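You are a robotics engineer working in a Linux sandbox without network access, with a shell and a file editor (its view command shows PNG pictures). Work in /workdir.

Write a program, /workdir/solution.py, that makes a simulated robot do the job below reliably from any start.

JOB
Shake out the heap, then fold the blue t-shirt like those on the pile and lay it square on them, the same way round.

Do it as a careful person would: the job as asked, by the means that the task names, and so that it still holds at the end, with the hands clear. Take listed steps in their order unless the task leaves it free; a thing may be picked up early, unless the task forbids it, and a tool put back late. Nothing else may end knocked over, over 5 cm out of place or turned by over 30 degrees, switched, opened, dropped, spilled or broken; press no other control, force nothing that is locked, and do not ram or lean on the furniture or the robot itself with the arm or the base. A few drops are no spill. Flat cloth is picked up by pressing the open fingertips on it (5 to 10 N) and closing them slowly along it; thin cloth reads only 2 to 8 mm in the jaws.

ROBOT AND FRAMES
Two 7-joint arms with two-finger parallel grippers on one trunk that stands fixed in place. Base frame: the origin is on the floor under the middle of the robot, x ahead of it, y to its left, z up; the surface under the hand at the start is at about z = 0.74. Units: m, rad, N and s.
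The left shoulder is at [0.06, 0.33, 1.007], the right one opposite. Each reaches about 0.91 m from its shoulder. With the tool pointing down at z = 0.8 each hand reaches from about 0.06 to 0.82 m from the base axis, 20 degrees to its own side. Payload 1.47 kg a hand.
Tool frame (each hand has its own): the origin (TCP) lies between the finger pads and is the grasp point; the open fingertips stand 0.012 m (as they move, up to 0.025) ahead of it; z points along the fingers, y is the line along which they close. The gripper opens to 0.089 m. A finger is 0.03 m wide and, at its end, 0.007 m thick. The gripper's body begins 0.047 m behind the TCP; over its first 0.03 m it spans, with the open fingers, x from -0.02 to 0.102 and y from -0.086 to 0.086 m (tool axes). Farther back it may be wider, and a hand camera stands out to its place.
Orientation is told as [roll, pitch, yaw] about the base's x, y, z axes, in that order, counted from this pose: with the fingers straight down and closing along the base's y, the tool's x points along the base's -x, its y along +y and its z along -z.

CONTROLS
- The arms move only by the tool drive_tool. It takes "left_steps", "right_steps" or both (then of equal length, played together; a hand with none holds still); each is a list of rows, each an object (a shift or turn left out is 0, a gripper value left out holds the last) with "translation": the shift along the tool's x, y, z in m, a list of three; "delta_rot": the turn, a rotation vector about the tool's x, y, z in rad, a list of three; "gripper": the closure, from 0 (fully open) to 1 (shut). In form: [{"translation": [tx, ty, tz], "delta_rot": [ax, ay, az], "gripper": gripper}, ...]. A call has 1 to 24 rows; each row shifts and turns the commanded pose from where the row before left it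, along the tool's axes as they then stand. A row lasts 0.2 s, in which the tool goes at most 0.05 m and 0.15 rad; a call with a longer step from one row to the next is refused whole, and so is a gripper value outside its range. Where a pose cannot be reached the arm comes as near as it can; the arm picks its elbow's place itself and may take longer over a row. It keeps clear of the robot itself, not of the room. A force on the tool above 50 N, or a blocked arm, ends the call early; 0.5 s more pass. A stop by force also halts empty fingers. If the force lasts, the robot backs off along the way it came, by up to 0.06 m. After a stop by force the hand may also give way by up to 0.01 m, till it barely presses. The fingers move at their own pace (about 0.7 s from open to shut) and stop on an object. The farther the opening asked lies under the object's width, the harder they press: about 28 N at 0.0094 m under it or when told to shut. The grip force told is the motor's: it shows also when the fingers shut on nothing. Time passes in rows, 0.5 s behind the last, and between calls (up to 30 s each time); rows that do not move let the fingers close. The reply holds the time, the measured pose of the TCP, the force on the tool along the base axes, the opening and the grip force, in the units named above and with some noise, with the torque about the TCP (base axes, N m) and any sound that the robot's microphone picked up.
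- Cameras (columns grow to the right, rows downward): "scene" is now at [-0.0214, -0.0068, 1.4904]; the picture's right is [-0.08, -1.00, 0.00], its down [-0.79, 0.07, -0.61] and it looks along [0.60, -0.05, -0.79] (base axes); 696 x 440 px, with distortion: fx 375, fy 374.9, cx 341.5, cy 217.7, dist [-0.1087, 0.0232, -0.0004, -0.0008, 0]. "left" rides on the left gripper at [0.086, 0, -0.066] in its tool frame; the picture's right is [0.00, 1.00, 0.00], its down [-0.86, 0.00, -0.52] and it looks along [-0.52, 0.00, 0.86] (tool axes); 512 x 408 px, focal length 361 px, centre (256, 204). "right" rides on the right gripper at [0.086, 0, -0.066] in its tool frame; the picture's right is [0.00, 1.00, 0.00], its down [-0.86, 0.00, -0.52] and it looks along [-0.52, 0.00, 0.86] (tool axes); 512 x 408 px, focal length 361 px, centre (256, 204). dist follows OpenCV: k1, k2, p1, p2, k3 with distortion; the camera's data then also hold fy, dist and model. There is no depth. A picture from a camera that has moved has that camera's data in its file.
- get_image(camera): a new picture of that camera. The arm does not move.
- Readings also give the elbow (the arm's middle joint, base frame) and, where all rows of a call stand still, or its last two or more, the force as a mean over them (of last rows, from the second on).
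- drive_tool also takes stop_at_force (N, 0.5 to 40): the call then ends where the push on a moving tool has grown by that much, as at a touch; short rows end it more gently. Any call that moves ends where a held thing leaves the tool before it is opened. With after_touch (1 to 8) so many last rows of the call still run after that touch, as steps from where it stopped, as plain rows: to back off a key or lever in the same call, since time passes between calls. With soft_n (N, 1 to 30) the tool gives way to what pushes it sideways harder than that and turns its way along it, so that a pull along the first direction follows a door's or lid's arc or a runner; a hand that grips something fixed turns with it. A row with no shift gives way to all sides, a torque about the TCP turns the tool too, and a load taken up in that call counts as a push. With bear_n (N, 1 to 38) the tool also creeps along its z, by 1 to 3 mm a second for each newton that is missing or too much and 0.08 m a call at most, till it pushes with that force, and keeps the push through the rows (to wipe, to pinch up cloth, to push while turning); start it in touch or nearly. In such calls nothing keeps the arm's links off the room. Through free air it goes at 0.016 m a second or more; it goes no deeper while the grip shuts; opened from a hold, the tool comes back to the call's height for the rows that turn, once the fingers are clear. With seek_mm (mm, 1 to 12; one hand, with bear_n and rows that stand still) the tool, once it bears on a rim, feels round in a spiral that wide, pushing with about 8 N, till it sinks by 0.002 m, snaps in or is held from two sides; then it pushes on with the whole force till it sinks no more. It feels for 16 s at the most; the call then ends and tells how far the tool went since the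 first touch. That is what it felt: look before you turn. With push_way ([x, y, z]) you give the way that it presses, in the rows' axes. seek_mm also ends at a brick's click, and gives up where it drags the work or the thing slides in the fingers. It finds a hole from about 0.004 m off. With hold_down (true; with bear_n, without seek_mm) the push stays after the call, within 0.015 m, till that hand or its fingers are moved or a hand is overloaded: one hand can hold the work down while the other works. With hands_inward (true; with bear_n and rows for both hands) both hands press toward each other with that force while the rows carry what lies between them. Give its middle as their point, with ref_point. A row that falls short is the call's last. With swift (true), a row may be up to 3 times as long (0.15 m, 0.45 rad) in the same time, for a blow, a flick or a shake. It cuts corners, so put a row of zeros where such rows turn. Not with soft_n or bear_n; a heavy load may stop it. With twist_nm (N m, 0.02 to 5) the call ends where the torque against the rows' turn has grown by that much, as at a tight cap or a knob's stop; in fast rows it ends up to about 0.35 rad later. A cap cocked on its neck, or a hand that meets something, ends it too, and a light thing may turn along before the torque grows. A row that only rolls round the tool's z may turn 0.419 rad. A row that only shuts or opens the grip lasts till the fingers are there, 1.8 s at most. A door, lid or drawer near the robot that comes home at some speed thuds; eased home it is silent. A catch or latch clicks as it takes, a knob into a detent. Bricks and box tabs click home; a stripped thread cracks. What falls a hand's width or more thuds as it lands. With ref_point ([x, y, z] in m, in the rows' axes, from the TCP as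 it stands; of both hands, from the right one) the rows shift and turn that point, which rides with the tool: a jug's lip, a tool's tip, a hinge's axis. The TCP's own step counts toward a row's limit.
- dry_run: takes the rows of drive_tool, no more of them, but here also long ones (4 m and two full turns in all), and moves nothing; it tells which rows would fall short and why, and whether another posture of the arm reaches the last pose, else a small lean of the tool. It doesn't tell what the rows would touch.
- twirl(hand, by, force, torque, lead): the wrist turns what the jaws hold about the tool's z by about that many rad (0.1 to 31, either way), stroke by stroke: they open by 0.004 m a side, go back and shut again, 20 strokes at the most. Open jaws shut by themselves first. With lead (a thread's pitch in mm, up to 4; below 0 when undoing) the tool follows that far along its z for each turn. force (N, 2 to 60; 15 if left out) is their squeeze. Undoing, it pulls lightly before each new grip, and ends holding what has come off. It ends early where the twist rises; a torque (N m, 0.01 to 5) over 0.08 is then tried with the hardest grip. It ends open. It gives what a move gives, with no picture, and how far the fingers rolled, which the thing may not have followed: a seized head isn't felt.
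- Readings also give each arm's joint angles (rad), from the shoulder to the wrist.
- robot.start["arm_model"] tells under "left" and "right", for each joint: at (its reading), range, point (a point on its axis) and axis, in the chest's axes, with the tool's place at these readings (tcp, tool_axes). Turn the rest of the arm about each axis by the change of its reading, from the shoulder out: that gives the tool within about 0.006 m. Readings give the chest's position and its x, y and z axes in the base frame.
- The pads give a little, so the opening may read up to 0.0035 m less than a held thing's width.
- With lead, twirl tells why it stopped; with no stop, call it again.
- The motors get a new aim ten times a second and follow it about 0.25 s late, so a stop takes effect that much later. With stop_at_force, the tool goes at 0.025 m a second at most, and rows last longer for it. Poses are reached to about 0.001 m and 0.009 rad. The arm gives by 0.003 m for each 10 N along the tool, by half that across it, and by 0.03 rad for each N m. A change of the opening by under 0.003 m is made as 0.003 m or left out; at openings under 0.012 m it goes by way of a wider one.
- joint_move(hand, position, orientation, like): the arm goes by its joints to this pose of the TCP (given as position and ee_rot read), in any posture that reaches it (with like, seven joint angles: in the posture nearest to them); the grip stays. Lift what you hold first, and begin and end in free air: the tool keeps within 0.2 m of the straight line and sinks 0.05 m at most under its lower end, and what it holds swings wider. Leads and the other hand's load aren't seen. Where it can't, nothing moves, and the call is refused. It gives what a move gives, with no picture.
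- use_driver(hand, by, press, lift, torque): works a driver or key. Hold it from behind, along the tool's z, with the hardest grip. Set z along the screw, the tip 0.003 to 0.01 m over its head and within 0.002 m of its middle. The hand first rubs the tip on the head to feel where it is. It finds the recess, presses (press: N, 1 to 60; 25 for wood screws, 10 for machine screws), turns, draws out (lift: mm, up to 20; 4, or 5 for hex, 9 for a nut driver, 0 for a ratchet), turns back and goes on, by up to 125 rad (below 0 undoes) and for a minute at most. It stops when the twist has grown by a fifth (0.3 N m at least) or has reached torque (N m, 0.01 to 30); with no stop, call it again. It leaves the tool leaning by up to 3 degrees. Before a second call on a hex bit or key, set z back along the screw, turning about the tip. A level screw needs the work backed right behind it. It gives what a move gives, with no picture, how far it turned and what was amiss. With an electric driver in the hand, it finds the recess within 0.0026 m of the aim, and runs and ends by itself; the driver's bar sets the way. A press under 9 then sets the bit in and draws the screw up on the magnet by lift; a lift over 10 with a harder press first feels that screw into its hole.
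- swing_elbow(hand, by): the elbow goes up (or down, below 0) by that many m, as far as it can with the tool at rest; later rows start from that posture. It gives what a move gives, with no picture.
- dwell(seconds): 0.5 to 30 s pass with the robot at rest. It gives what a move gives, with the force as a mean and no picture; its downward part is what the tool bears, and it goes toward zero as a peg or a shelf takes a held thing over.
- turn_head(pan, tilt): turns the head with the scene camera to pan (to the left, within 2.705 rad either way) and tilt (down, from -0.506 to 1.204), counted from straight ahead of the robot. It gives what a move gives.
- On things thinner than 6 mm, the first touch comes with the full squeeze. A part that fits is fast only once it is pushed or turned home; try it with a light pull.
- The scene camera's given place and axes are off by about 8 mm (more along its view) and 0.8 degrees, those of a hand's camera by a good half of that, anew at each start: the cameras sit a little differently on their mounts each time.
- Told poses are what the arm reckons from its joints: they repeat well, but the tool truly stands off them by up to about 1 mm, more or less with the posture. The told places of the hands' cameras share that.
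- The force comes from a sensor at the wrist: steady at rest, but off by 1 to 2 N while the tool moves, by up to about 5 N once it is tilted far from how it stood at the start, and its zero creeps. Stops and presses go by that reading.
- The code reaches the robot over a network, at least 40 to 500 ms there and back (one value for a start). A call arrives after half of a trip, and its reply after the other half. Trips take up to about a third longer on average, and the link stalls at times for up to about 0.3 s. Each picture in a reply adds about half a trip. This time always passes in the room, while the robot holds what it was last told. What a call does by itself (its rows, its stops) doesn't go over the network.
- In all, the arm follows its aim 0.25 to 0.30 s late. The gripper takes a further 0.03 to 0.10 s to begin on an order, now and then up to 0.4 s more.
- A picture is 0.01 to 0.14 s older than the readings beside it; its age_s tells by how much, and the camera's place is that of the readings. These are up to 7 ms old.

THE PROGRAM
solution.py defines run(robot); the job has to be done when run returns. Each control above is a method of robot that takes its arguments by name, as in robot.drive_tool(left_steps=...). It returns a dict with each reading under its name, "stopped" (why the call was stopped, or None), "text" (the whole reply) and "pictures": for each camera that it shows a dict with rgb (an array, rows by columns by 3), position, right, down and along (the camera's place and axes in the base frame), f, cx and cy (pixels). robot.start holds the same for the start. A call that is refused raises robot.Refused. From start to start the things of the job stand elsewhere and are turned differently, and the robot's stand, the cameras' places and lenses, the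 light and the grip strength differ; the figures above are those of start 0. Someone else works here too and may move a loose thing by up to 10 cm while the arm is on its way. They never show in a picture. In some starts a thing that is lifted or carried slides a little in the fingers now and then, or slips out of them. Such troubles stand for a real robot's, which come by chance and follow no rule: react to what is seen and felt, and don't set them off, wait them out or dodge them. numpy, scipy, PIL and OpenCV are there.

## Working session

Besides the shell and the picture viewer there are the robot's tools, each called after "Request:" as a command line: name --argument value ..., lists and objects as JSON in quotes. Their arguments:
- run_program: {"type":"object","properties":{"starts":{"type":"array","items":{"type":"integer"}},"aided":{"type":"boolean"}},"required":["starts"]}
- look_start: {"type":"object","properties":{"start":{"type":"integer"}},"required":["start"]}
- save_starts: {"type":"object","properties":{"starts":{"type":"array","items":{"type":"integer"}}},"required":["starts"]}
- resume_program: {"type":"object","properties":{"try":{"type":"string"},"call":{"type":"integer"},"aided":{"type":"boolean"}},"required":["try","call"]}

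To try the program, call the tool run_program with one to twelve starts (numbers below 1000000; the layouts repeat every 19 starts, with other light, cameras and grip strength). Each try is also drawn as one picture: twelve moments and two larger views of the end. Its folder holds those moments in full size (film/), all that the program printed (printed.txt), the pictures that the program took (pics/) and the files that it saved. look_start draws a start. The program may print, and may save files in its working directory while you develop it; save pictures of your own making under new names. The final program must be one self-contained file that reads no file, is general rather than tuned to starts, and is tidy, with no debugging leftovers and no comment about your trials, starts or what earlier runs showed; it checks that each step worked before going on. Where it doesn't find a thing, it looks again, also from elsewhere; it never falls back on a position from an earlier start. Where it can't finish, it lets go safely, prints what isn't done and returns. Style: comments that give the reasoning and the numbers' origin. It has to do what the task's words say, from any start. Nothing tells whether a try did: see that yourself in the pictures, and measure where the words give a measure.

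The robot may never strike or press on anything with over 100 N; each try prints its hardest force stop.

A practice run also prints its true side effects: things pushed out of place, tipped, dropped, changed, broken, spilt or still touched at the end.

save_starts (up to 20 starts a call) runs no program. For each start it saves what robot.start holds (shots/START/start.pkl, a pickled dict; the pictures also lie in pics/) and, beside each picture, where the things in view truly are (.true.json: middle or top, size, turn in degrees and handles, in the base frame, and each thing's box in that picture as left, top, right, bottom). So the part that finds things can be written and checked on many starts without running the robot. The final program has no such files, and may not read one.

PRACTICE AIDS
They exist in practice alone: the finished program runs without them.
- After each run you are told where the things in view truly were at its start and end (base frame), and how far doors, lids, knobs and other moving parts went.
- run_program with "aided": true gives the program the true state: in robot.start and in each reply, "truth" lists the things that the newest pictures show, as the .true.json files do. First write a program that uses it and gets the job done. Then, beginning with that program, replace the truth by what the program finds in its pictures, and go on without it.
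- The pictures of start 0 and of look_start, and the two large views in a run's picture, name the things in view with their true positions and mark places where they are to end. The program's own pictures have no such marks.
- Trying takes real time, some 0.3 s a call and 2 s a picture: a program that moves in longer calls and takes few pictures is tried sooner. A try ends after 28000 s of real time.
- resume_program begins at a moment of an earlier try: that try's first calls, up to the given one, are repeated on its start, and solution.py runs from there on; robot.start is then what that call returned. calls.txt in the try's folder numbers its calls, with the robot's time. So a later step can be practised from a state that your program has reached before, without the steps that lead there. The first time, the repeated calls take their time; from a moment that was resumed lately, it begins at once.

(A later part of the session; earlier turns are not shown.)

```bash
cd /workdir; cat src/p3_find.py
```

```text
# The garment, measured on top views of it lying flat and of the pile.
AREA = 0.18
FOLDED_WIDTH, FOLDED_LENGTH = 0.215, 0.244
PILE_HEIGHT = 0.05             # the board and two shirts
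PILE_TEXT = np.array([-0.081, 0.001])      # the line of text from the pile's middle: to the collar, to the left


class Place(namedtuple("Place", "point angle")):
    """A point on the table with a direction; for a shirt that is the way to its collar."""

    def at(self, ahead=0.0, left=0.0):
        return self.point + ahead * heading(self.angle) + left * heading(self.angle + QUARTER)

    def local(self, points):
        """How far ahead and how far to the left these points lie."""
        return (points - self.point) @ heading(self.angle), (points - self.point) @ heading(self.angle + QUARTER)


def disc(radius):
    return cv2.getStructuringElement(cv2.MORPH_ELLIPSE, (2 * int(radius / CELL) + 1,) * 2)


def pieces(mask, least):
    """The connected parts of a mask that cover at least that area, the largest first."""
    labels, _ = ndimage.label(mask)
    sizes = np.bincount(labels.ravel())[1:]
    return [labels == k + 1 for k in np.argsort(-sizes) if sizes[k] * CELL ** 2 > least]


def is_blue(colour):
    """Under any light the cloth has some 1.65 times the table's share of blue; cut halfway."""
    return colour[..., 2] > 1.3 * colour[..., 0] + 0.02


class View:
    """A top view at one height, with its colours told as multiples of the table's own.

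    The table's colour is that of the least blue part of a region that lies wholly on the table.
    """

    def __init__(self, camera, z, region=(abs(GRID[..., 0] - 0.75) < 0.3) & (abs(GRID[..., 1] - 0.05) < 0.4)):
        self.camera, self.z = camera, z
        top = camera.top_view(z)
        self.seen = top.any(axis=-1)
        blueness = np.log((top[..., 2] + 4) / (top[..., 0] + 4))
        bare = region & self.seen & (blueness <= np.percentile(blueness[region & self.seen], 40))
        self.table_colour = np.median(top[bare], axis=0)
        self.colour = cv2.GaussianBlur(top / self.table_colour, (0, 0), 0.7)
        self.blue = is_blue(self.colour)
        self.cloth = ndimage.binary_fill_holes(cv2.morphologyEx(self.blue.astype(np.uint8), cv2.MORPH_CLOSE, disc(0.005)))

    def near_edge(self):
        """The table's front edge: coming from the middle, the first sharp line across the view."""
        strip = np.log(self.colour[:, abs(GRID[0, :, 1]) < 0.3, 1] + 0.05)
        steps = np.median(strip[2:] - strip[:-2], axis=1)
        x = GRID[1:-1, 0, 0]
        return max(x[(steps > 0.08) & (x < 0.6)], default=ORIGIN[0])

    def prints(self):
        """Each print in view, a white pot over a line of text, as the Place of that line."""
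        red = self.colour[..., 0]
        found = []
        for pot in pieces(self.cloth & ~self.blue & (self.colour[..., 1] > 1.1), 0.002):
            if pot.sum() * CELL ** 2 > 0.006:      # the pot covers 0.0035 m2
                continue
            centre = GRID[pot].mean(axis=0)
            near = (np.linalg.norm(GRID - centre, axis=-1) < 0.095) & ndimage.binary_erosion(self.cloth, iterations=2)
            plain = np.median(red[near & self.blue])
            ink = np.clip(red / plain - 1.25, 0, 1) * (near & ~ndimage.binary_dilation(pot, iterations=3))
            if ink.sum() < 20:
                continue
            line = Place(centre, bearing(centre - np.tensordot(ink, GRID, 2) / ink.sum()))
            line = Place(line.at(-0.048), line.angle)       # the text stands 0.048 m under the pot's middle
            for band in (0.02, 0.014, 0.014):
                weight = ink * (abs(line.local(GRID)[0]) < band) + 1e-12
                point = np.tensordot(weight, GRID, 2) / weight.sum()
                spreads, ways = np.linalg.eigh(np.cov(GRID.reshape(-1, 2).T, aweights=weight.ravel()))
                line = Place(point, line.angle + wrap(bearing(ways[:, 0]) - line.angle, np.pi))
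            # A whole line is 0.13 m long and so spreads by 0.13 / sqrt(12) = 0.038 m.
            if 0.03 < np.sqrt(spreads[1]) < 0.045 and abs(line.local(centre)[0] - 0.048) < 0.012:
                found.append(line)
        return found

    def pile(self, near, before):
        """The pile's Place: the print that has the dark board showing around it, or None."""
        # Board and shadow cover some 0.012 m2; the dark under the table's edge does not count.
        eye = self.camera.place
        edge = near - (near - eye[0]) * PILE_HEIGHT / (eye[2] - self.z + PILE_HEIGHT)
        board = self.seen & ~self.cloth & (self.colour[..., 1] < 0.65) & (GRID[..., 0] > edge + 0.005)
        best, most = None, 0.005 / CELL ** 2
        for line in self.prints():
            place = Place(line.at(*-PILE_TEXT), line.angle)
            ahead, left = place.local(GRID)
            count = (board & (abs(ahead) < 0.17) & (abs(left) < 0.15)).sum()
            if count > most and not (before and np.linalg.norm(place.point - before.point) > 0.25):
                best, most = place, count
        return best

    def covered_by(self, pile, foot, height, margin):
        """The cells that a box on the pile's place hides in this view."""
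        eye = self.camera.place
        corners = np.array([[*pile.at(a * (FOLDED_LENGTH / 2 + margin), b * (FOLDED_WIDTH / 2 + margin)), z]
                            for a in (-1, 1) for b in (-1, 1) for z in (foot, foot + height)])
        seen = eye[:2] + (corners[:, :2] - eye[:2]) * ((eye[2] - self.z) / (eye[2] - corners[:, 2:]))
        cells = np.round((seen - ORIGIN) / CELL)[:, ::-1].astype(np.int32)
        return cv2.fillConvexPoly(np.zeros(GRID.shape[:2], np.uint8), cv2.convexHull(cells), 1) > 0


class Outline:
    """The shirt's outline on the table, and the places on it that are worth taking hold of."""

    def __init__(self, mask):
        self.mask = mask
        self.points = GRID[mask]
        self.area = len(self.points) * CELL ** 2
        self.middle = self.points.mean(axis=0)

    def inside(self, corner, depth):
        """A point so far inside a corner, toward the cloth around it."""
        around = self.points[np.linalg.norm(self.points - corner, axis=1) < 0.05]
        return corner + depth * unit(around.mean(axis=0) - corner)

    def loose_end(self):
        """The end that sticks out farthest from the bulk: most likely a sleeve or a corner."""
        depth = ndimage.distance_transform_edt(self.mask) * CELL
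        from_bulk = ndimage.distance_transform_edt(depth < min(0.045, 0.8 * depth.max()))
        return self.inside(self.points[from_bulk[self.mask].argmax()], 0.022)

    def farthest(self, way):
        return self.inside(self.points[(self.points @ way).argmax()], 0.02)

    def wide_corners(self):
        """Two corners to open a shirt that lies doubled over its diagonal.

        It then shows as a triangle. The diagonal runs from a sleeve to a hem corner, and the
        apex is the other sleeve or its shoulder; the apex's longer side joins the sleeves.
        """
        hull = cv2.convexHull(self.points.astype(np.float32))
        hull = cv2.approxPolyDP(hull, 0.004, True)[:, 0].astype(float)
        corners = max(combinations(hull, 3), key=lambda three: abs(np.linalg.det(np.subtract(three[1:], three[0]))))
        sides = sorted(combinations(corners, 2), key=lambda two: np.linalg.norm(two[0] - two[1]))
        return [self.inside(corner, 0.02) for corner in sides[1]]

    def hem(self):
        """(fit, corners): where a straight end of the body's width with square corners fits best."""
        cell = 2 * CELL
        image = cv2.resize(self.mask.astype(np.float32), None, fx=0.5, fy=0.5, interpolation=cv2.INTER_AREA)
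        offsets = cell * np.stack(np.mgrid[-50:51, -50:51], axis=-1)
        best = (-1, None)
        for angle in np.radians(np.arange(0, 360, 4)):
            ahead, left = Place(np.zeros(2), angle).local(offsets)
            depth = np.minimum(ahead, 0.168 - abs(left))     # a laid hem is some 0.335 m wide
            inner = (depth > 0.008) & (depth < 0.035) & (ahead < 0.13)
            outer = (depth < -0.012) & (depth > -0.04) & (ahead < 0.13)
            score = cv2.filter2D(image, -1, (inner / inner.sum() - outer / outer.sum()).astype(np.float32),
                                 borderType=cv2.BORDER_CONSTANT)
            cells = np.unravel_index(score.argmax(), score.shape)
            if score[cells] > best[0]:
                best = (score[cells], Place(ORIGIN + cell * np.array(cells) + CELL / 2, angle))
        fit, hem = best
        ahead, left = hem.local(self.points)
        corners = [self.points[(side * left - ahead - (abs(ahead - 0.03) > 0.06) - (abs(left) > 0.2)).argmax()]
                   for side in (1, -1)]
        return fit, [self.inside(corner, 0.025) for corner in corners]

    def own_print(self, view):
        return next((line for line in view.prints()
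                     if np.linalg.norm(self.points - line.point, axis=1).min() < 2 * CELL), None)

    def middle_line(self, view, below):
        """If the shirt lies open and face up: the Place on its axis so far below the text. Else None."""
        line = self.own_print(view)
        if not line or self.area < 0.72 * AREA:
            return None
        ahead = np.arange(-0.13, -0.025, 0.01)
        right, left = edges(*line.local(self.points), ahead)
        log('  line', np.round(line.point, 3), round(np.degrees(line.angle), 1), 'W', np.round(np.median(left - right), 3))  #dev
        if not np.median(left - right) > 0.315:      # the body is 0.34 m wide
            return None
        slope, offset = np.polyfit(ahead + below, (left + right) / 2, 1)
        log('  slope', round(np.degrees(slope), 1), 'offset', round(offset, 3))  #dev
        # Where the cloth lies sheared, text and sides disagree; the line goes between them.
        if abs(slope) < 0.14 and abs(offset) < 0.02:
            return Place(line.at(-below, offset), line.angle + slope / 2)
        return None

    def halved(self, view):
        """If the shirt lies folded in half: the Place of the middle of its crease, and its length."""
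        line = self.own_print(view)
        if not line:
            return None, None
        ahead, left = line.local(self.points)
        across = np.arange(-0.12, 0.121, 0.01)
        crease, _ = edges(left, ahead, across)
        if np.isnan(crease).any():
            return None, None
        slope, offset = np.polyfit(across, crease, 1)
        length = ahead[abs(left) < 0.07].max() - offset
        log('  halved? slope', round(np.degrees(slope), 1), 'crease', round(offset, 3), 'len', round(length, 3), 'rough', round(np.std(crease - slope * across), 4), 'ang', round(np.degrees(line.angle), 1))  #dev
        # With the crease higher the hem shows beyond the collar; lower, it is too short to be held.
        if abs(slope) < 0.1 and -0.066 < offset < -0.03 and abs(length - FOLDED_LENGTH) < 0.02:
            return Place(line.at(offset, 0.003), line.angle - slope / 2), length
        return None, None


def edges(along, across, stations):
    """The least and the greatest `across` of the points at each station `along`; nan where there is none."""
    bands = [across[abs(along - station) < CELL] for station in stations]
    return np.array([(band.min(), band.max()) if len(band) else (np.nan, np.nan) for band in bands]).T


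def flaw(camera, pile, top):
    """What is amiss with the shirt on the pile, seen from straight above; None if it is neat."""
    ahead, left = pile.local(GRID)
    # The shirt's edges lie 0.005 m over the pile's top at the collar and 0.025 m at the crease.
    view = View(camera, top + 0.015 - 0.08 * np.clip(ahead, -0.15, 0.15),
                (left > 0.14) & (left < 0.22) & (ahead > 0) & (ahead < 0.15))
    parts = pieces(view.cloth & (abs(ahead) < 0.2) & (abs(left) < 0.2), 0.03)
    line = parts and Outline(parts[0]).own_print(view)
    if not line:
        return "the shirt's print does not show on top"
    shirt = parts[0]
    right_edge, left_edge = edges(ahead[shirt], left[shirt], np.arange(-0.11, 0.1, 0.005))
    near_edge, far_edge = edges(left[shirt], ahead[shirt], np.arange(-0.09, 0.091, 0.005))
    beyond = [left_edge - FOLDED_WIDTH / 2, -right_edge - FOLDED_WIDTH / 2,
              -near_edge - FOLDED_LENGTH / 2, far_edge - FOLDED_LENGTH / 2]
    most = np.array([np.nanmax(edge) for edge in beyond])
    usual = np.array([np.nanmedian(edge) for edge in beyond])
    # A pleat shows as a thin dark line below the collar; the bright print is capped off first.
    light = np.minimum(view.colour[..., 2] / np.median(view.colour[shirt, 2]), 1)
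    lines = cv2.morphologyEx(light, cv2.MORPH_BLACKHAT, disc(0.008)) > 0.12
    pleats = (lines & (ahead < 0.035) & ndimage.binary_erosion(shirt, iterations=2)).sum() * CELL ** 2
    off_ahead, off_left = np.array(pile.local(line.point)) - PILE_TEXT
    log('  flaw: text', np.round([off_ahead, off_left], 3), round(np.degrees(wrap(line.angle - pile.angle)), 1), 'LRNF most', np.round(most * 1000), 'out', np.round((most - usual) * 1000), 'size', np.round((most[::2] + most[1::2]) * 1000), 'pleats', round(pleats * 1e6))  #dev
    # The job allows 0.025 m at the edges and in size and 0.015 m of sticking out; a little is
    # kept in hand for the camera. The collar's points stand 0.01 m out on the pile's shirts too.
    faults = {"is pleated": pleats > 0.04 * CELL,      # a line 0.04 m long
              "lies askew": abs(wrap(line.angle - pile.angle)) > 0.11 or abs(off_left) > 0.02 or abs(off_ahead) > 0.035,
              "is off the pile's edges": abs(most).max() > 0.021,
              "is not of the pile's size": abs(most[::2] + most[1::2]).max() > 0.023,
              "has cloth sticking out": (most - usual > (0.013, 0.013, 0.013, 0.018)).any()}
    return next((f"the shirt on the pile {fault}" for fault, found in faults.items() if found), None)
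```

```bash
cd /workdir; sed -n 1,420p src/p4_job.py
```

```text
# ------------------------------------------------------------------------------- the job

PINCH = 0.04         # opening for a pinch: it gathers a ridge 0.02 m high
PRESS = 7.0          # N on the open fingertips, within the 5 to 10 N that flat cloth wants
GIVE = 0.0003        # m by which the arm yields for each newton
EMPTY = 0.001        # two plies read about 0.003 m in the jaws, nothing reads 0
CREASE = 0.043       # halved this far under the text, the hem ends just short of the collar
GAZES = ((0.0, 0.97), (-0.45, 0.9), (0.45, 0.9), (0.0, 0.75))      # pan and tilt; the first shows all in reach
# The held fold's way over the pile: right of its left edge, over its top, and the left hand's lag.
# Going down at 45 degrees lays cloth without pulling at it, so the lower fold's place does not
# depend on the sleeve. The stiff crease hangs on in line with the leaning fingers; hence the lag.
SWEEP = ((0.0, 0.38, 0.01), (0.06, 0.355, 0.02), (0.135, 0.285, 0.022), (0.195, 0.225, 0.022), (0.265, 0.15, 0.011))
RETURN = ((0.2, 0.185, 0.011), (0.13, 0.15, 0.007), (0.027, 0.025, 0.006))
ROUNDS = 40          # a clean pass takes five looks; this leaves room to begin again several times
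SLANT = -0.12


def slant(pile):
    """The way in which the left fingers lean over the pile, counted from its right toward its collar.

    Leaning toward the collar, they would curl the hanging crease into a pleat, so they lean a little
    away from it, unless that is over 0.8 rad off the arm's own way and costs too much reach.
    """
    return max(SLANT, azimuth("left", pile.at(-0.11)) - (pile.angle - QUARTER) - 0.8)


class Job:
    def __init__(self, robot):
        self.arms = Arms(robot)
        self.gaze = None
        self.error = np.zeros(6)     # of the head camera's mount
        self.table = 0.74            # about right by the data sheet, and felt for below
        self.near = None             # x of the table's front edge
        self.pile = None
        self.pushed = 0.0            # how far the pile has been slid to its left, to be undone

    # --- getting to know the place

    def camera(self, gaze=GAZES[0]):
        if gaze != self.gaze:
            self.arms.call("turn_head", pan=gaze[0], tilt=gaze[1])
            self.gaze = gaze
        return Camera(self.arms.call("get_image", camera="scene")["pictures"]["scene"], self.error)

    def prepare(self):
        self.arms.park()
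        self.calibrate()
        self.arms.park()
        view = View(self.camera(), self.table)
        self.near = view.near_edge()
        self.feel_table(view)

    def calibrate(self):
        """Correct the head camera by the fingertips, shown to it all over the working area."""
        sightings = []
        for height in (0.16, 0.2):
            for spots in (((0.42, 0.36), (0.40, -0.12)), ((0.78, 0.30), (0.76, -0.10)), ((0.55, 0.15), (0.50, -0.50))):
                station = {}
                for hand, spot in zip(HANDS, np.array(spots)):
                    turn = azimuth(hand, spot) - 0.9 * SIDE[hand]     # side-on, so the arm hides nothing
                    station[hand] = Pose(np.array([*spot, self.table + height]), turn, 0.9 * heading(turn), 1.0)
                self.arms.move(station)
                camera = self.camera()
                for hand in HANDS:
                    pose = self.arms.measured(hand)
                    sightings.append((camera.picture, pose.tip, camera.find_fingertips(pose)))
            self.error, misses = mount_error(sightings)
            log('err', np.round(self.error, 4).tolist(), 'miss', np.round(misses, 2).tolist())  #dev
            if misses.max() < 2:      # px; else a second round outvotes the bad sighting
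                return

    def feel_table(self, view):
        """Touch the barest spot before the left hand with its shut fingertips."""
        room = ndimage.distance_transform_edt(~view.cloth & (view.colour[..., 1] > 0.65))
        room *= (GRID[..., 0] > self.near + 0.1) & (np.linalg.norm(GRID - SHOULDER["left"][:2], axis=-1) < 0.6)
        pose = self.over("left", GRID[np.unravel_index(room.argmax(), room.shape)], 0.03).opened(0)
        self.arms.move({"left": pose.shifted(z=0.12)}, {"left": pose})
        if not self.arms.move({"left": pose.shifted(z=-0.06)}, stop_at_force=4):
            raise Setback("the table is not where it should be")
        self.table = self.arms.pose["left"].tip[2] + 0.0005      # the pads yield by that much
        log('table', round(self.table, 4), np.round(pose.tip, 2))  #dev
        self.arms.move({"left": pose.shifted(z=0.12)})
        self.arms.park(["left"])

    @property
    def clear(self):
        """Left of this y the table stays free of the board, even once that is slid into reach."""
        return max(self.pile.at(ahead, 0.12 + self.lacking_reach())[1] for ahead in (-0.14, 0.15))

    def lane(self, span=0.0):
        """The y along which the shirt is laid: ahead of the robot, its sleeves and the hands off the pile."""
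        return max(0.03, self.clear + 0.04 + np.clip(span, 0.38, 0.48) / 2)

    def seen_pile(self, camera):
        return View(camera, self.table + PILE_HEIGHT).pile(self.near, self.pile)

    def look(self):
        """The table's top view and the shirt's outline, which is None if the shirt covers the pile."""
        for gaze in GAZES:
            camera = self.camera(gaze)
            seen = self.seen_pile(camera)
            pile = seen or self.pile
            if not pile:
                continue
            view = View(camera, self.table + 0.005)
            free = ~view.covered_by(pile, self.table, PILE_HEIGHT + 0.03, 0.015) & (GRID[..., 0] > self.near - 0.03)
            parts = pieces(view.cloth & free, 0.012)      # even the tight heap covers 0.03 m2
            if parts:
                self.pile = pile
                snap(self, view, Outline(parts[0]))  #dev
                return view, Outline(parts[0])
            # A print on top of the pile stands higher than the pile's own and so shows elsewhere.
            if self.pile and not (seen and np.linalg.norm(seen.point - self.pile.point) < 0.008):
                return view, None
        raise Setback("the shirt is nowhere to be seen" if self.pile else "the shirt or its pile is nowhere to be seen")

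    # --- holding cloth

    def over(self, hand, xy, height, turn=None):
        return reaching(hand, xy, self.table + height, turn)

    def raised(self, hands, height):
        return {hand: self.over(hand, self.arms.pose[hand].tip, height, self.arms.pose[hand].turn) for hand in hands}

    def holds(self, hand):
        return EMPTY < self.arms.width(hand) < PINCH / 2

    def check_hold(self, hands=HANDS):
        for hand in hands:
            if not self.holds(hand):
                raise Setback(f"the {hand} hand has no cloth")

    def pinch(self, poses, thickness=0.0):
        """Press the open fingertips on the cloth, shut them along it and lift; False if out of reach.

        On cloth that may be heaped up to some thickness, the hand feels its way down.
        """
        if None in poses.values():
            return False
        mark(poses)  #dev
        height = max(pose.tip[2] for pose in poses.values()) - self.table
        above = {hand: self.over(hand, pose.tip, height + 0.14, pose.turn).opened(PINCH) for hand, pose in poses.items()}
        self.arms.move(above, {hand: pose.shifted(z=0.025 + thickness) for hand, pose in poses.items()})
        unloaded = {hand: self.arms.push(hand) for hand in poses}
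        pressed = {hand: pose.shifted(z=-0.0015) for hand, pose in poses.items()}
        self.arms.move(pressed, **({"stop_at_force": PRESS} if thickness else {}))
        for _ in range(3):
            excess = {hand: self.arms.push(hand) - unloaded[hand] - PRESS for hand in poses}
            if max(map(abs, excess.values())) < 2.5:
                break
            self.arms.move({hand: self.arms.pose[hand].shifted(z=GIVE * excess[hand]) for hand in poses})
        # The fingertips come forward by 0.0015 m as they shut, so the hand rises by as much.
        self.arms.move({hand: self.arms.pose[hand].shifted(z=0.0015).opened(0) for hand in poses})
        self.arms.move(self.raised(poses, height + thickness + 0.07))
        self.check_hold(poses)
        return True

    def pinch_ends(self, points):
        """Take one point with each hand, closing along the line between them."""
        left, right = sorted(points, key=lambda point: -point[1])
        turn = bearing(left - right) - QUARTER
        return np.linalg.norm(left - right) > 0.22 and self.pinch(
            {hand: touching(hand, point, self.table, turn, QUARTER) for hand, point in zip(HANDS, (left, right))})

    def release(self, hands=HANDS):
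        self.arms.move({hand: self.arms.pose[hand].opened(0.03) for hand in hands})
        self.arms.move({hand: self.arms.pose[hand].drawn_back(0.15).shifted(z=0.05) for hand in hands})
        self.arms.park(hands)

    def put_down(self):
        """Lay whatever is still held out long on the free table, and park both hands."""
        holding = [hand for hand in HANDS if self.holds(hand)][-1:]
        for hand in HANDS:
            if hand not in holding:
                with suppress(Setback):       # if this way out is barred, parking takes another
                    self.arms.move({hand: self.arms.pose[hand].opened(np.clip(self.arms.width(hand), PINCH, JAWS))})
                    self.arms.move({hand: self.arms.pose[hand].drawn_back(0.08).shifted(z=0.03)})
                self.arms.park([hand])
        for hand in holding:
            x, y = max(self.near, 0.33) + 0.05, max(0.03, self.clear + 0.2)
            self.arms.move(self.raised([hand], 0.5), {hand: self.over(hand, (x, y), 0.55)},
                           {hand: self.over(hand, (x + 0.36, y), 0.07)})
            self.release([hand])

    # --- shaking out

    def span(self):
        return np.linalg.norm(self.arms.pose["left"].tip[:2] - self.arms.pose["right"].tip[:2])

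    def abreast(self, x, height, span):
        """Both hands side by side over the lane."""
        lane = self.lane(span)
        spots = {hand: np.array([x, lane + SIDE[hand] * span / 2]) for hand in HANDS}
        return {hand: self.over(hand, spot, height, azimuth(hand, np.array([0.8, spot[1]]))) for hand, spot in spots.items()}

    def farthest_x(self, height, span):
        for x in np.arange(0.92, 0.6, -0.01):
            poses = self.abreast(x, height, span)
            # Lying flatter than 1.15 rad, the wrist would come near the table.
            if all(stretch(hand, pose) < EASY_STRETCH and (height > 0.1 or np.linalg.norm(pose.lean) < 1.15)
                   for hand, pose in poses.items()):
                break
        return x

    def shake(self, hands):
        rest = {hand: self.arms.pose[hand] for hand in hands}
        dipped = {hand: pose.shifted(x=-0.06, z=-0.10) for hand, pose in rest.items()}
        self.arms.move(*[dipped, dipped, rest, rest] * 2, step=0.14, swift=True)
        self.check_hold(hands)

    def hang_taut(self):
        """Lift the shirt by both hands, shake it and stretch it; gives the span between the hands."""
        span = self.span()
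        self.arms.move(self.raised(HANDS, 0.16), self.abreast(0.55, 0.56, span - 0.02))
        self.shake(HANDS)
        self.arms.move(self.abreast(0.55, 0.56, 0.62), stop_at_force=3)
        self.check_hold()
        log('  taut', round(span, 3), '->', round(self.span(), 3))  #dev
        return self.span() - 0.012      # the stop comes late and leaves the cloth overstretched

    def faces_robot(self, view, span):
        """Whether the shirt, hanging by its hem, shows its print, which is 0.3 m from the hem."""
        self.arms.move(self.abreast(0.55, 0.52, span))
        y, z = np.meshgrid(np.linspace(-0.06, 0.06, 25), np.linspace(0.15, 0.29, 29))
        chest = self.camera().sample(np.dstack([np.full_like(y, 0.55), self.lane(span) + y, self.table + z]))
        share = 1 - is_blue(chest / view.table_colour).mean()
        log('  print share', round(share, 2)); log_truth(self.arms)  #dev
        return share > 0.1

    def lay(self, span, length, outward):
        """Draw the hanging shirt down on the table; the side that trails comes to lie on top.

        It goes down at about 45 degrees and is then dragged, which pulls the last loop flat.
        """
        near = max(self.near, 0.33)
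        if outward:
            start, end, drag = 0.27, min(near + length + 0.03, self.farthest_x(0.03, span)), 0.09
        else:
            start, end, drag = min(near + length + 0.16, self.farthest_x(length + 0.05, span)), near + 0.06, -0.08
        line = zip(np.linspace(start, end - drag, 6), np.linspace(length, 0.06, 6))
        self.arms.move(self.abreast(start, length + 0.05, span), *(self.abreast(x, height, span) for x, height in line),
                       self.abreast(end, 0.03, span))
        self.check_hold()
        self.release()

    def fetch(self, view, shirt):
        """Bring a shirt that lies out of the left hand's way to the middle of the table."""
        hand = "right" if shirt.middle[1] < 0.1 else "left"
        spot = shirt.farthest(unit(SHOULDER[hand][:2] + (0.4, 0) - shirt.middle))
        if not self.pinch({hand: touching(hand, spot, self.table, azimuth(hand, spot), QUARTER)}, 0.04):
            return False
        self.put_down()
        return True

    def draw_out(self, view, shirt):
        """Hang the heap by a loose end, lay it out long, take its other end too and shake it out."""
        end = shirt.loose_end()
        turn = wrap(bearing(end - shirt.middle) - QUARTER, np.pi)
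        if not self.pinch({"left": touching("left", end, self.table, turn, QUARTER)}, 0.02):
            return False
        x, y = max(0.5, self.near + 0.2), self.lane() - 0.13
        # The longest way across the shirt, sleeve to far hem corner, is 0.55 m.
        self.arms.move(self.raised(["left"], 0.3), {"left": self.over("left", (x, y), 0.66, 0.0)})
        self.shake(["left"])
        self.arms.move({"left": self.over("left", (x, y), 0.58, 0.0)}, {"left": self.over("left", (x, y + 0.62), 0.07, 0.0)})
        self.check_hold(["left"])
        _, strip = self.look()
        end = strip and strip.farthest(heading(-QUARTER))
        if not strip or np.linalg.norm(end - self.arms.pose["left"].tip[:2]) < 0.22 or not self.pinch(
                {"right": touching("right", end, self.table, 0.0, QUARTER)}, 0.02):
            raise Setback("the shirt's other end cannot be taken")
        self.lay(self.hang_taut(), 0.36, outward=False)      # inward, so that the hem lies flat and far
        return True

    def open_by_corners(self, view, shirt):
        """Shake a partly open shirt out by its two widest corners."""
        if shirt.area < 0.45 * AREA or not self.pinch_ends(shirt.wide_corners()):
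            return False
        self.lay(self.hang_taut(), 0.36, outward=False)
        return True

    def spread_by_hem(self, view, shirt):
        """Shake the shirt out by the corners of its hem and lay it flat, face up."""
        fit, corners = shirt.hem()
        log('STATE area', round(shirt.area, 3), 'hem', round(fit, 2))  #dev
        # The crease of a halved shirt looks like a hem, but that shirt covers less of the table.
        if fit < 0.85 or shirt.area < 0.6 * AREA or not self.pinch_ends(corners):
            return False
        span = self.hang_taut()
        self.lay(span, 0.45, self.faces_robot(view, span))
        return True

    # --- folding

    def carrying(self, place, offsets, height, turn):
        """Both hands at their offsets (ahead, left) from a place."""
        return {hand: self.over(hand, place.at(*offset), height, turn) for hand, offset in offsets.items()}

    def fold_in_half(self, view, shirt):
        """Lift the flat shirt by its middle, so that it hangs doubled, and lay it with the collar to the right."""
        crease = shirt.middle_line(view, CREASE)
        if not crease or abs(np.cos(crease.angle)) < 0.5:      # sideways, it is laid again first
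            return False
        angle = wrap(crease.angle + QUARTER) - QUARTER
        side = np.sign(np.cos(angle))
        offsets = {hand: np.array([0, 0.15 * side * SIDE[hand]]) for hand in HANDS}
        if not self.pinch({hand: touching(hand, crease.at(*offset), self.table, angle + QUARTER)
                           for hand, offset in offsets.items()}):
            return False
        offsets = {hand: 1.02 * offset for hand, offset in offsets.items()}      # just taut

        def bar(point, angle, height):
            return self.carrying(Place(point, angle), offsets, height, angle + QUARTER)

        start = np.array([max(self.near + 0.18, 0.52), max(self.clear, -0.17)])
        self.arms.move(bar(crease.point, angle, 0.12), bar(crease.point, angle, 0.28),
                       bar((crease.point + start) / 2, (angle - QUARTER) / 2, 0.29), bar(start, -QUARTER, 0.265))
        self.check_hold()
        log_truth(self.arms)  #dev
        # Both halves touch with their ends and are drawn flat; a hand that leans far stops higher.
        end = bar(start + (0, 0.28), -QUARTER, 0.015)
        end = {hand: pose.shifted(z=0.05 * max(0, np.linalg.norm(pose.lean) - 0.7)) for hand, pose in end.items()}
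        self.arms.move(*(bar(start + (0, lead), -QUARTER, height) for lead, height in ((0.02, 0.235), (0.1, 0.18), (0.19, 0.1))),
                       end, step=0.035)
        self.check_hold()
        self.release()
        return True

    def over_pile(self, pile, offsets, right, height, lag):
        """The held fold so far right of the pile's left edge and so high over its top."""
        place = Place(pile.at(0.004, FOLDED_WIDTH / 2 - right), pile.angle)
        z = self.table + PILE_HEIGHT + height
        # The left hand must pass under the right forearm: both lean so that their wrists part.
        left = reaching("left", place.at(*np.add(offsets["left"], (0, lag))), z, pile.angle,
                        pile.angle - QUARTER + slant(pile), least=0.7)
        right = reaching("right", place.at(*offsets["right"]), z, pile.angle)
        return {"left": left, "right": right._replace(lean=right.lean + min(2 * height, 0.3) * heading(pile.angle + QUARTER))}

    def lacking_reach(self):
        """How far to its left the pile must be for the left hand to reach over it."""
        offsets = {"left": (-0.11, 0), "right": (0.08, 0)}
        for shift in np.arange(0, 0.35, 0.01):
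            pile = Place(self.pile.at(0, shift), self.pile.angle)
            if stretch("left", self.over_pile(pile, offsets, *SWEEP[-1])["left"]) < FULL_STRETCH:
                break
        return shift

    def slide_pile(self, shift):
        """Push the board sideways (to its left above 0) with the right hand's open fingers."""
        pile, side = self.pile, np.sign(shift)
        turn = pile.angle - side * QUARTER      # the hand's camera faces away from the pile
        lean = -0.15 * heading(turn)            # so that only the fingertips touch, and only the board

        def fingers(gap, height):
            # The board is 0.23 m wide and a finger 0.03 m; open fingertips end 0.013 m short of shut ones.
            spot = pile.at(0.004, 0.003 - side * (0.115 + 0.013 + gap))
            return {"right": Pose(np.array([*spot, self.table + height - 0.013]), turn, lean).opened(JAWS)}

        before = self.seen_pile(self.camera())
        self.arms.move(fingers(0.03, 0.2), fingers(0.03, 0.09))
        self.arms.move(fingers(0.03, 0.005), stop_at_force=5)
        if self.arms.pose["right"].tip[2] > fingers(0.03, 0.009)["right"].tip[2]:      # the board's thickness
            raise Setback("something lies beside the board")
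        self.arms.move(fingers(-abs(shift), 0.005), step=0.015)
        self.arms.move(fingers(0.03 - abs(shift), 0.005), fingers(0.04 - abs(shift), 0.2))
        self.arms.park(["right"])
        # The top print shows how far the pile really went, whichever shirt it is on.
        after = self.seen_pile(self.camera())
        if before and after:
            self.pile = Place(pile.point + after.point - before.point, pile.angle + wrap(after.angle - before.angle))
        else:
            self.pile = Place(pile.at(0, shift), pile.angle)
        self.pushed += pile.local(self.pile.point)[1]
        log('  slid', round(shift, 3), 'seen', bool(before), bool(after), 'pushed', round(self.pushed, 3))  #dev

    def slide_back(self):
        """Undo the sliding; gives what is amiss, or None."""
        for _ in range(3):
            try:
                if abs(self.pushed) > 0.01:
                    self.slide_pile(-self.pushed)
            except Setback:
                log('SETBACK in slide back')  #dev
                self.put_down()
        return "the pile is not back in its place" if abs(self.pushed) > 0.03 else None

    def fold_onto_pile(self, view, shirt):
        """Lift the halved shirt by the line of its left fold and lay it on the pile in a zigzag.

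        The left side hangs down behind that line. The right side touches first and is laid out
        to the right; the hands then come back and lay the chest over it.
        """
        crease, length = shirt.halved(view)
        if not crease or not -2.0 < crease.angle < 0.3:      # the wrists turn no farther
            return False
        if (shift := self.lacking_reach()) > 0:
            log('PUSH', shift)  #dev
            self.slide_pile(shift + 0.015)
            return True
        # Held at the crease, and at the shoulder together with the hem. If the left hand will have
        # to lean toward the collar over the pile, it takes hold with that lean already.
        lean = {"left": 0.8 * (slant(self.pile) - SLANT), "right": 0.0}
        held = {"left": 0.013 + 0.03 * lean["left"], "right": length - 0.043}
        fold = FOLDED_WIDTH / 2 - 0.006      # the fold's loop adds that much
        if not self.pinch({hand: touching(hand, crease.at(ahead, fold), self.table + 0.003, crease.angle, lean=lean[hand])
                           for hand, ahead in held.items()}):
            return False
        offsets = {hand: np.array([ahead - length / 2 - 0.001 * SIDE[hand], 0]) for hand, ahead in held.items()}
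        middle = crease.at(length / 2)
        halfway = (middle + self.pile.at(0, FOLDED_WIDTH / 2)) / 2
        self.arms.move(*(self.carrying(Place(point, angle), offsets, height, angle) for point, angle, height in (
            (crease.at(length / 2, 0.7 * fold), crease.angle, 0.15), (middle, crease.angle, 0.33),
            (halfway, (crease.angle + self.pile.angle) / 2, 0.43))))
        self.check_hold()
        self.pile = self.seen_pile(self.camera()) or self.pile      # someone may have moved it meanwhile
        log('  pile', np.round(self.pile.point, 3), round(self.pile.angle, 3)); log_truth(self.arms)  #dev
        if self.lacking_reach() > 0.015:
            raise Setback("the pile has been moved out of reach")
        self.arms.move(*(self.over_pile(self.pile, offsets, *station) for station in SWEEP), step=0.04)
```

```bash
cd /workdir; sed -n 421,900p src/p4_job.py; cat src/dev.py
```

```text
        self.arms.move(*(self.over_pile(self.pile, offsets, *station) for station in RETURN), step=0.035)
        self.check_hold()
        self.release()
        return True

    # --- finishing

    def pat_flat(self):
        """Press the three folded edges down with the open fingertips; cloth keeps such a crease."""
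        spots = (((-0.03, 0.078), QUARTER), ((-0.095, 0.05), 0), ((-0.095, -0.045), 0), ((-0.03, -0.075), QUARTER))
        for spot, turn in spots:
            pose = touching("right", self.pile.at(*spot), self.table + PILE_HEIGHT, self.pile.angle + turn, 0.6)
            if pose:
                self.arms.move({"right": pose.shifted(z=0.1).opened(0.045)}, {"right": pose.shifted(z=0.03)})
                self.arms.move({"right": pose.shifted(z=-0.002)}, stop_at_force=PRESS)
                self.arms.move({"right": pose.shifted(z=0.1)})

    def inspect(self):
        """Look straight down on the pile with the right hand's camera; gives what is amiss, or None."""
        # That camera looks 0.54 rad back from the fingers' way, and then stands 0.045 m ahead of them.
        tip = np.array([*self.pile.at(-0.045), self.table + 0.36])
        self.arms.move({"right": Pose(tip, self.pile.angle, 0.54 * heading(self.pile.angle)).opened(JAWS)})
        camera = Camera(self.arms.call("get_image", camera="right")["pictures"]["right"])
        final(self, camera)  #dev
        self.arms.park(["right"])
        return flaw(camera, self.pile, self.table + PILE_HEIGHT)

    def take_off(self):
        """Lift a badly laid shirt off the pile by its chest, to begin again."""
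        spot = self.pile.at(-0.03)
        if not self.pinch({"right": touching("right", spot, self.table + PILE_HEIGHT, self.pile.angle, QUARTER)}, 0.04):
            raise Setback("the shirt on the pile is out of reach")
        self.put_down()

    def work(self):
        """Look, take the most advanced step that the shirt's state allows, and so on; gives what is left undone."""
        steps = (self.fold_onto_pile, self.fold_in_half, self.spread_by_hem, self.open_by_corners, self.draw_out, self.fetch)
        taken = []      # since the shirt was last a heap; a step that has not helped thrice is passed over
        for rounds_left in range(ROUNDS, 0, -1):
            undone = "the shirt is not folded on the pile"
            try:
                view, shirt = self.look()
                if not shirt:
                    self.pat_flat()
                    undone = self.inspect()
                    log('VERDICT', undone)  #dev
                    undone = verdict(undone)  #dev
                    if not undone or rounds_left < 12:      # too few rounds are left to do it better
                        break
                    taken.clear()
                    self.take_off()
                    continue
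                for step in steps:
                    taken.append(step)
                    if taken.count(step) <= 3 and step(view, shirt):
                        break
                    taken.pop()
                else:
                    return "the shirt lies out of reach"
                log('STEP', step.__name__)  #dev
                if step in (self.draw_out, self.fetch):
                    taken.clear()
            except Setback as setback:
                log('SETBACK', setback)  #dev
                undone += f" ({setback})"
                with suppress(Setback):
                    self.put_down()
        return undone


def run(robot):
    job = Job(robot)
    try:
        job.prepare()
        undone = [job.work(), job.slide_back()]
    except Setback as setback:
        undone = [f"the job had to be broken off ({setback})"]
        with suppress(Setback):
            job.put_down()
    undone = "; ".join(filter(None, undone))
    print(f"Not done: {undone}." if undone else "Done: the shirt lies folded on the pile.")

import time as _time, pickle as _pickle
_LOG=open('log.txt','a'); _T0=_time.time()
def log(*a): print(*a,file=_LOG,flush=True)
def log_move(arms,parts,actual,reply):
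    s=f"   t={reply['clock']:.1f}/{_time.time()-_T0:.0f}"
    for h in parts:
        s+=f" | {h[0]} {np.round(actual[h].tip,3).tolist()} tn {actual[h].turn:.2f} ln {np.linalg.norm(actual[h].lean):.2f} e {np.linalg.norm(actual[h].tip-parts[h][-1].tip)*1000:.0f} F {reply[h+'_contact_force']} w {reply[h+'_grip_width']*1000:.1f}"
    log(s)
    if reply['stopped'] or 'short' in reply['text']: log('   !!',reply['stopped'],[l for l in reply['text'].split('\n') if 'short' in l])
def truth(arms,name='blue t-shirt'):
    t=[t for t in arms.reading.get('truth',[]) if t['name']==name]
    return t[0] if t else None
def log_truth(arms):
    t=truth(arms)
    if t: log('  TRUTH',t.get('own_corners'),'neck',t.get('neck'),'top',t.get('top_z'),'open',t.get('lies_open'))
_SN=[]
def _save():
    ims=[]
    for im,txt in _SN:
        o=np.ascontiguousarray(im[::-1,::-1][40:400,130:560]); cv2.putText(o,txt,(3,14),0,0.5,(255,255,255),1); ims.append(o)
    cv2.imwrite('steps.png',np.hstack(ims)[...,::-1])
def _dot(im,p,c,r=0.006): im[np.linalg.norm(GRID-np.array(p[:2]),axis=-1)<r]=c
def snap(job,view,shirt):
    im=np.clip(view.camera.top_view(view.z),0,255).astype(np.uint8); im[shirt.mask&~ndimage.binary_erosion(shirt.mask)]=(255,255,0)
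    t=truth(job.arms)
    if t and 'own_corners' in t:
        for q,c in zip(t['own_corners']+[t['neck']],[(255,128,0),(255,128,0),(0,255,0),(0,255,0),(255,0,255)]): _dot(im,q,c)
    _SN.append((im,f"{len(_SN)} t={job.arms.reading['clock']:.0f} A={shirt.area:.3f} open={t and t.get('lies_open')}")); _save()
    log('LOOK',len(_SN)-1); log_truth(job.arms)
    _pickle.dump(dict(pic=view.camera.picture,err=job.error,pile=tuple(job.pile),near=job.near,table=job.table,truth=job.arms.reading.get('truth')),open(f'look{len(_SN)-1:02d}.pkl','wb'))
def mark(poses):
    for h,p in poses.items():
        for s in np.linspace(-0.02,0.02,17): _dot(_SN[-1][0],p.tip[:2]+s*heading(p.turn+QUARTER),(255,0,0) if h=='left' else (255,255,255),0.003)
    _save()
_NF=[0]
import os
START=int(os.getcwd().split('start')[-1]) if 'start' in os.getcwd() else 0
FORCE=(); MAXTRY=1
def verdict(u):
    if _NF[0]>=MAXTRY: return None
    return 'forced' if START in FORCE and _NF[0]==1 else u
def final(job,cam):
    a=job.arms; log('FINAL'); log_truth(a); T=a.reading.get('truth')
    _pickle.dump(dict(hand=cam.picture,err=job.error,pile=tuple(job.pile),near=job.near,table=job.table,truth=T),open(f'final{_NF[0]}.pkl','wb')); _NF[0]+=1
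def variant(job):
    return int(round(job.arms.robot.start['left_position'][0]*1e4))
_prep=Job.prepare
def _prepare(job):
    s=job.arms.robot.start
    if s['clock']<1: return _prep(job)
    p=s['pictures']['scene']; pre=f"{p['f']:.1f}/{p['cx']:.1f}/"
    k=min((k for k in STATES if k.startswith(pre)),key=lambda k:abs(float(k.split('/')[-1])-s['clock']))
    e,job.table,job.near,pt,an,job.pushed=STATES[k]; job.error=np.array(e); job.pile=Place(np.array(pt),an); job.gaze=GAZES[0]
    if NO_BACK: job.pushed=0
Job.prepare=_prepare
NO_BACK=True
```

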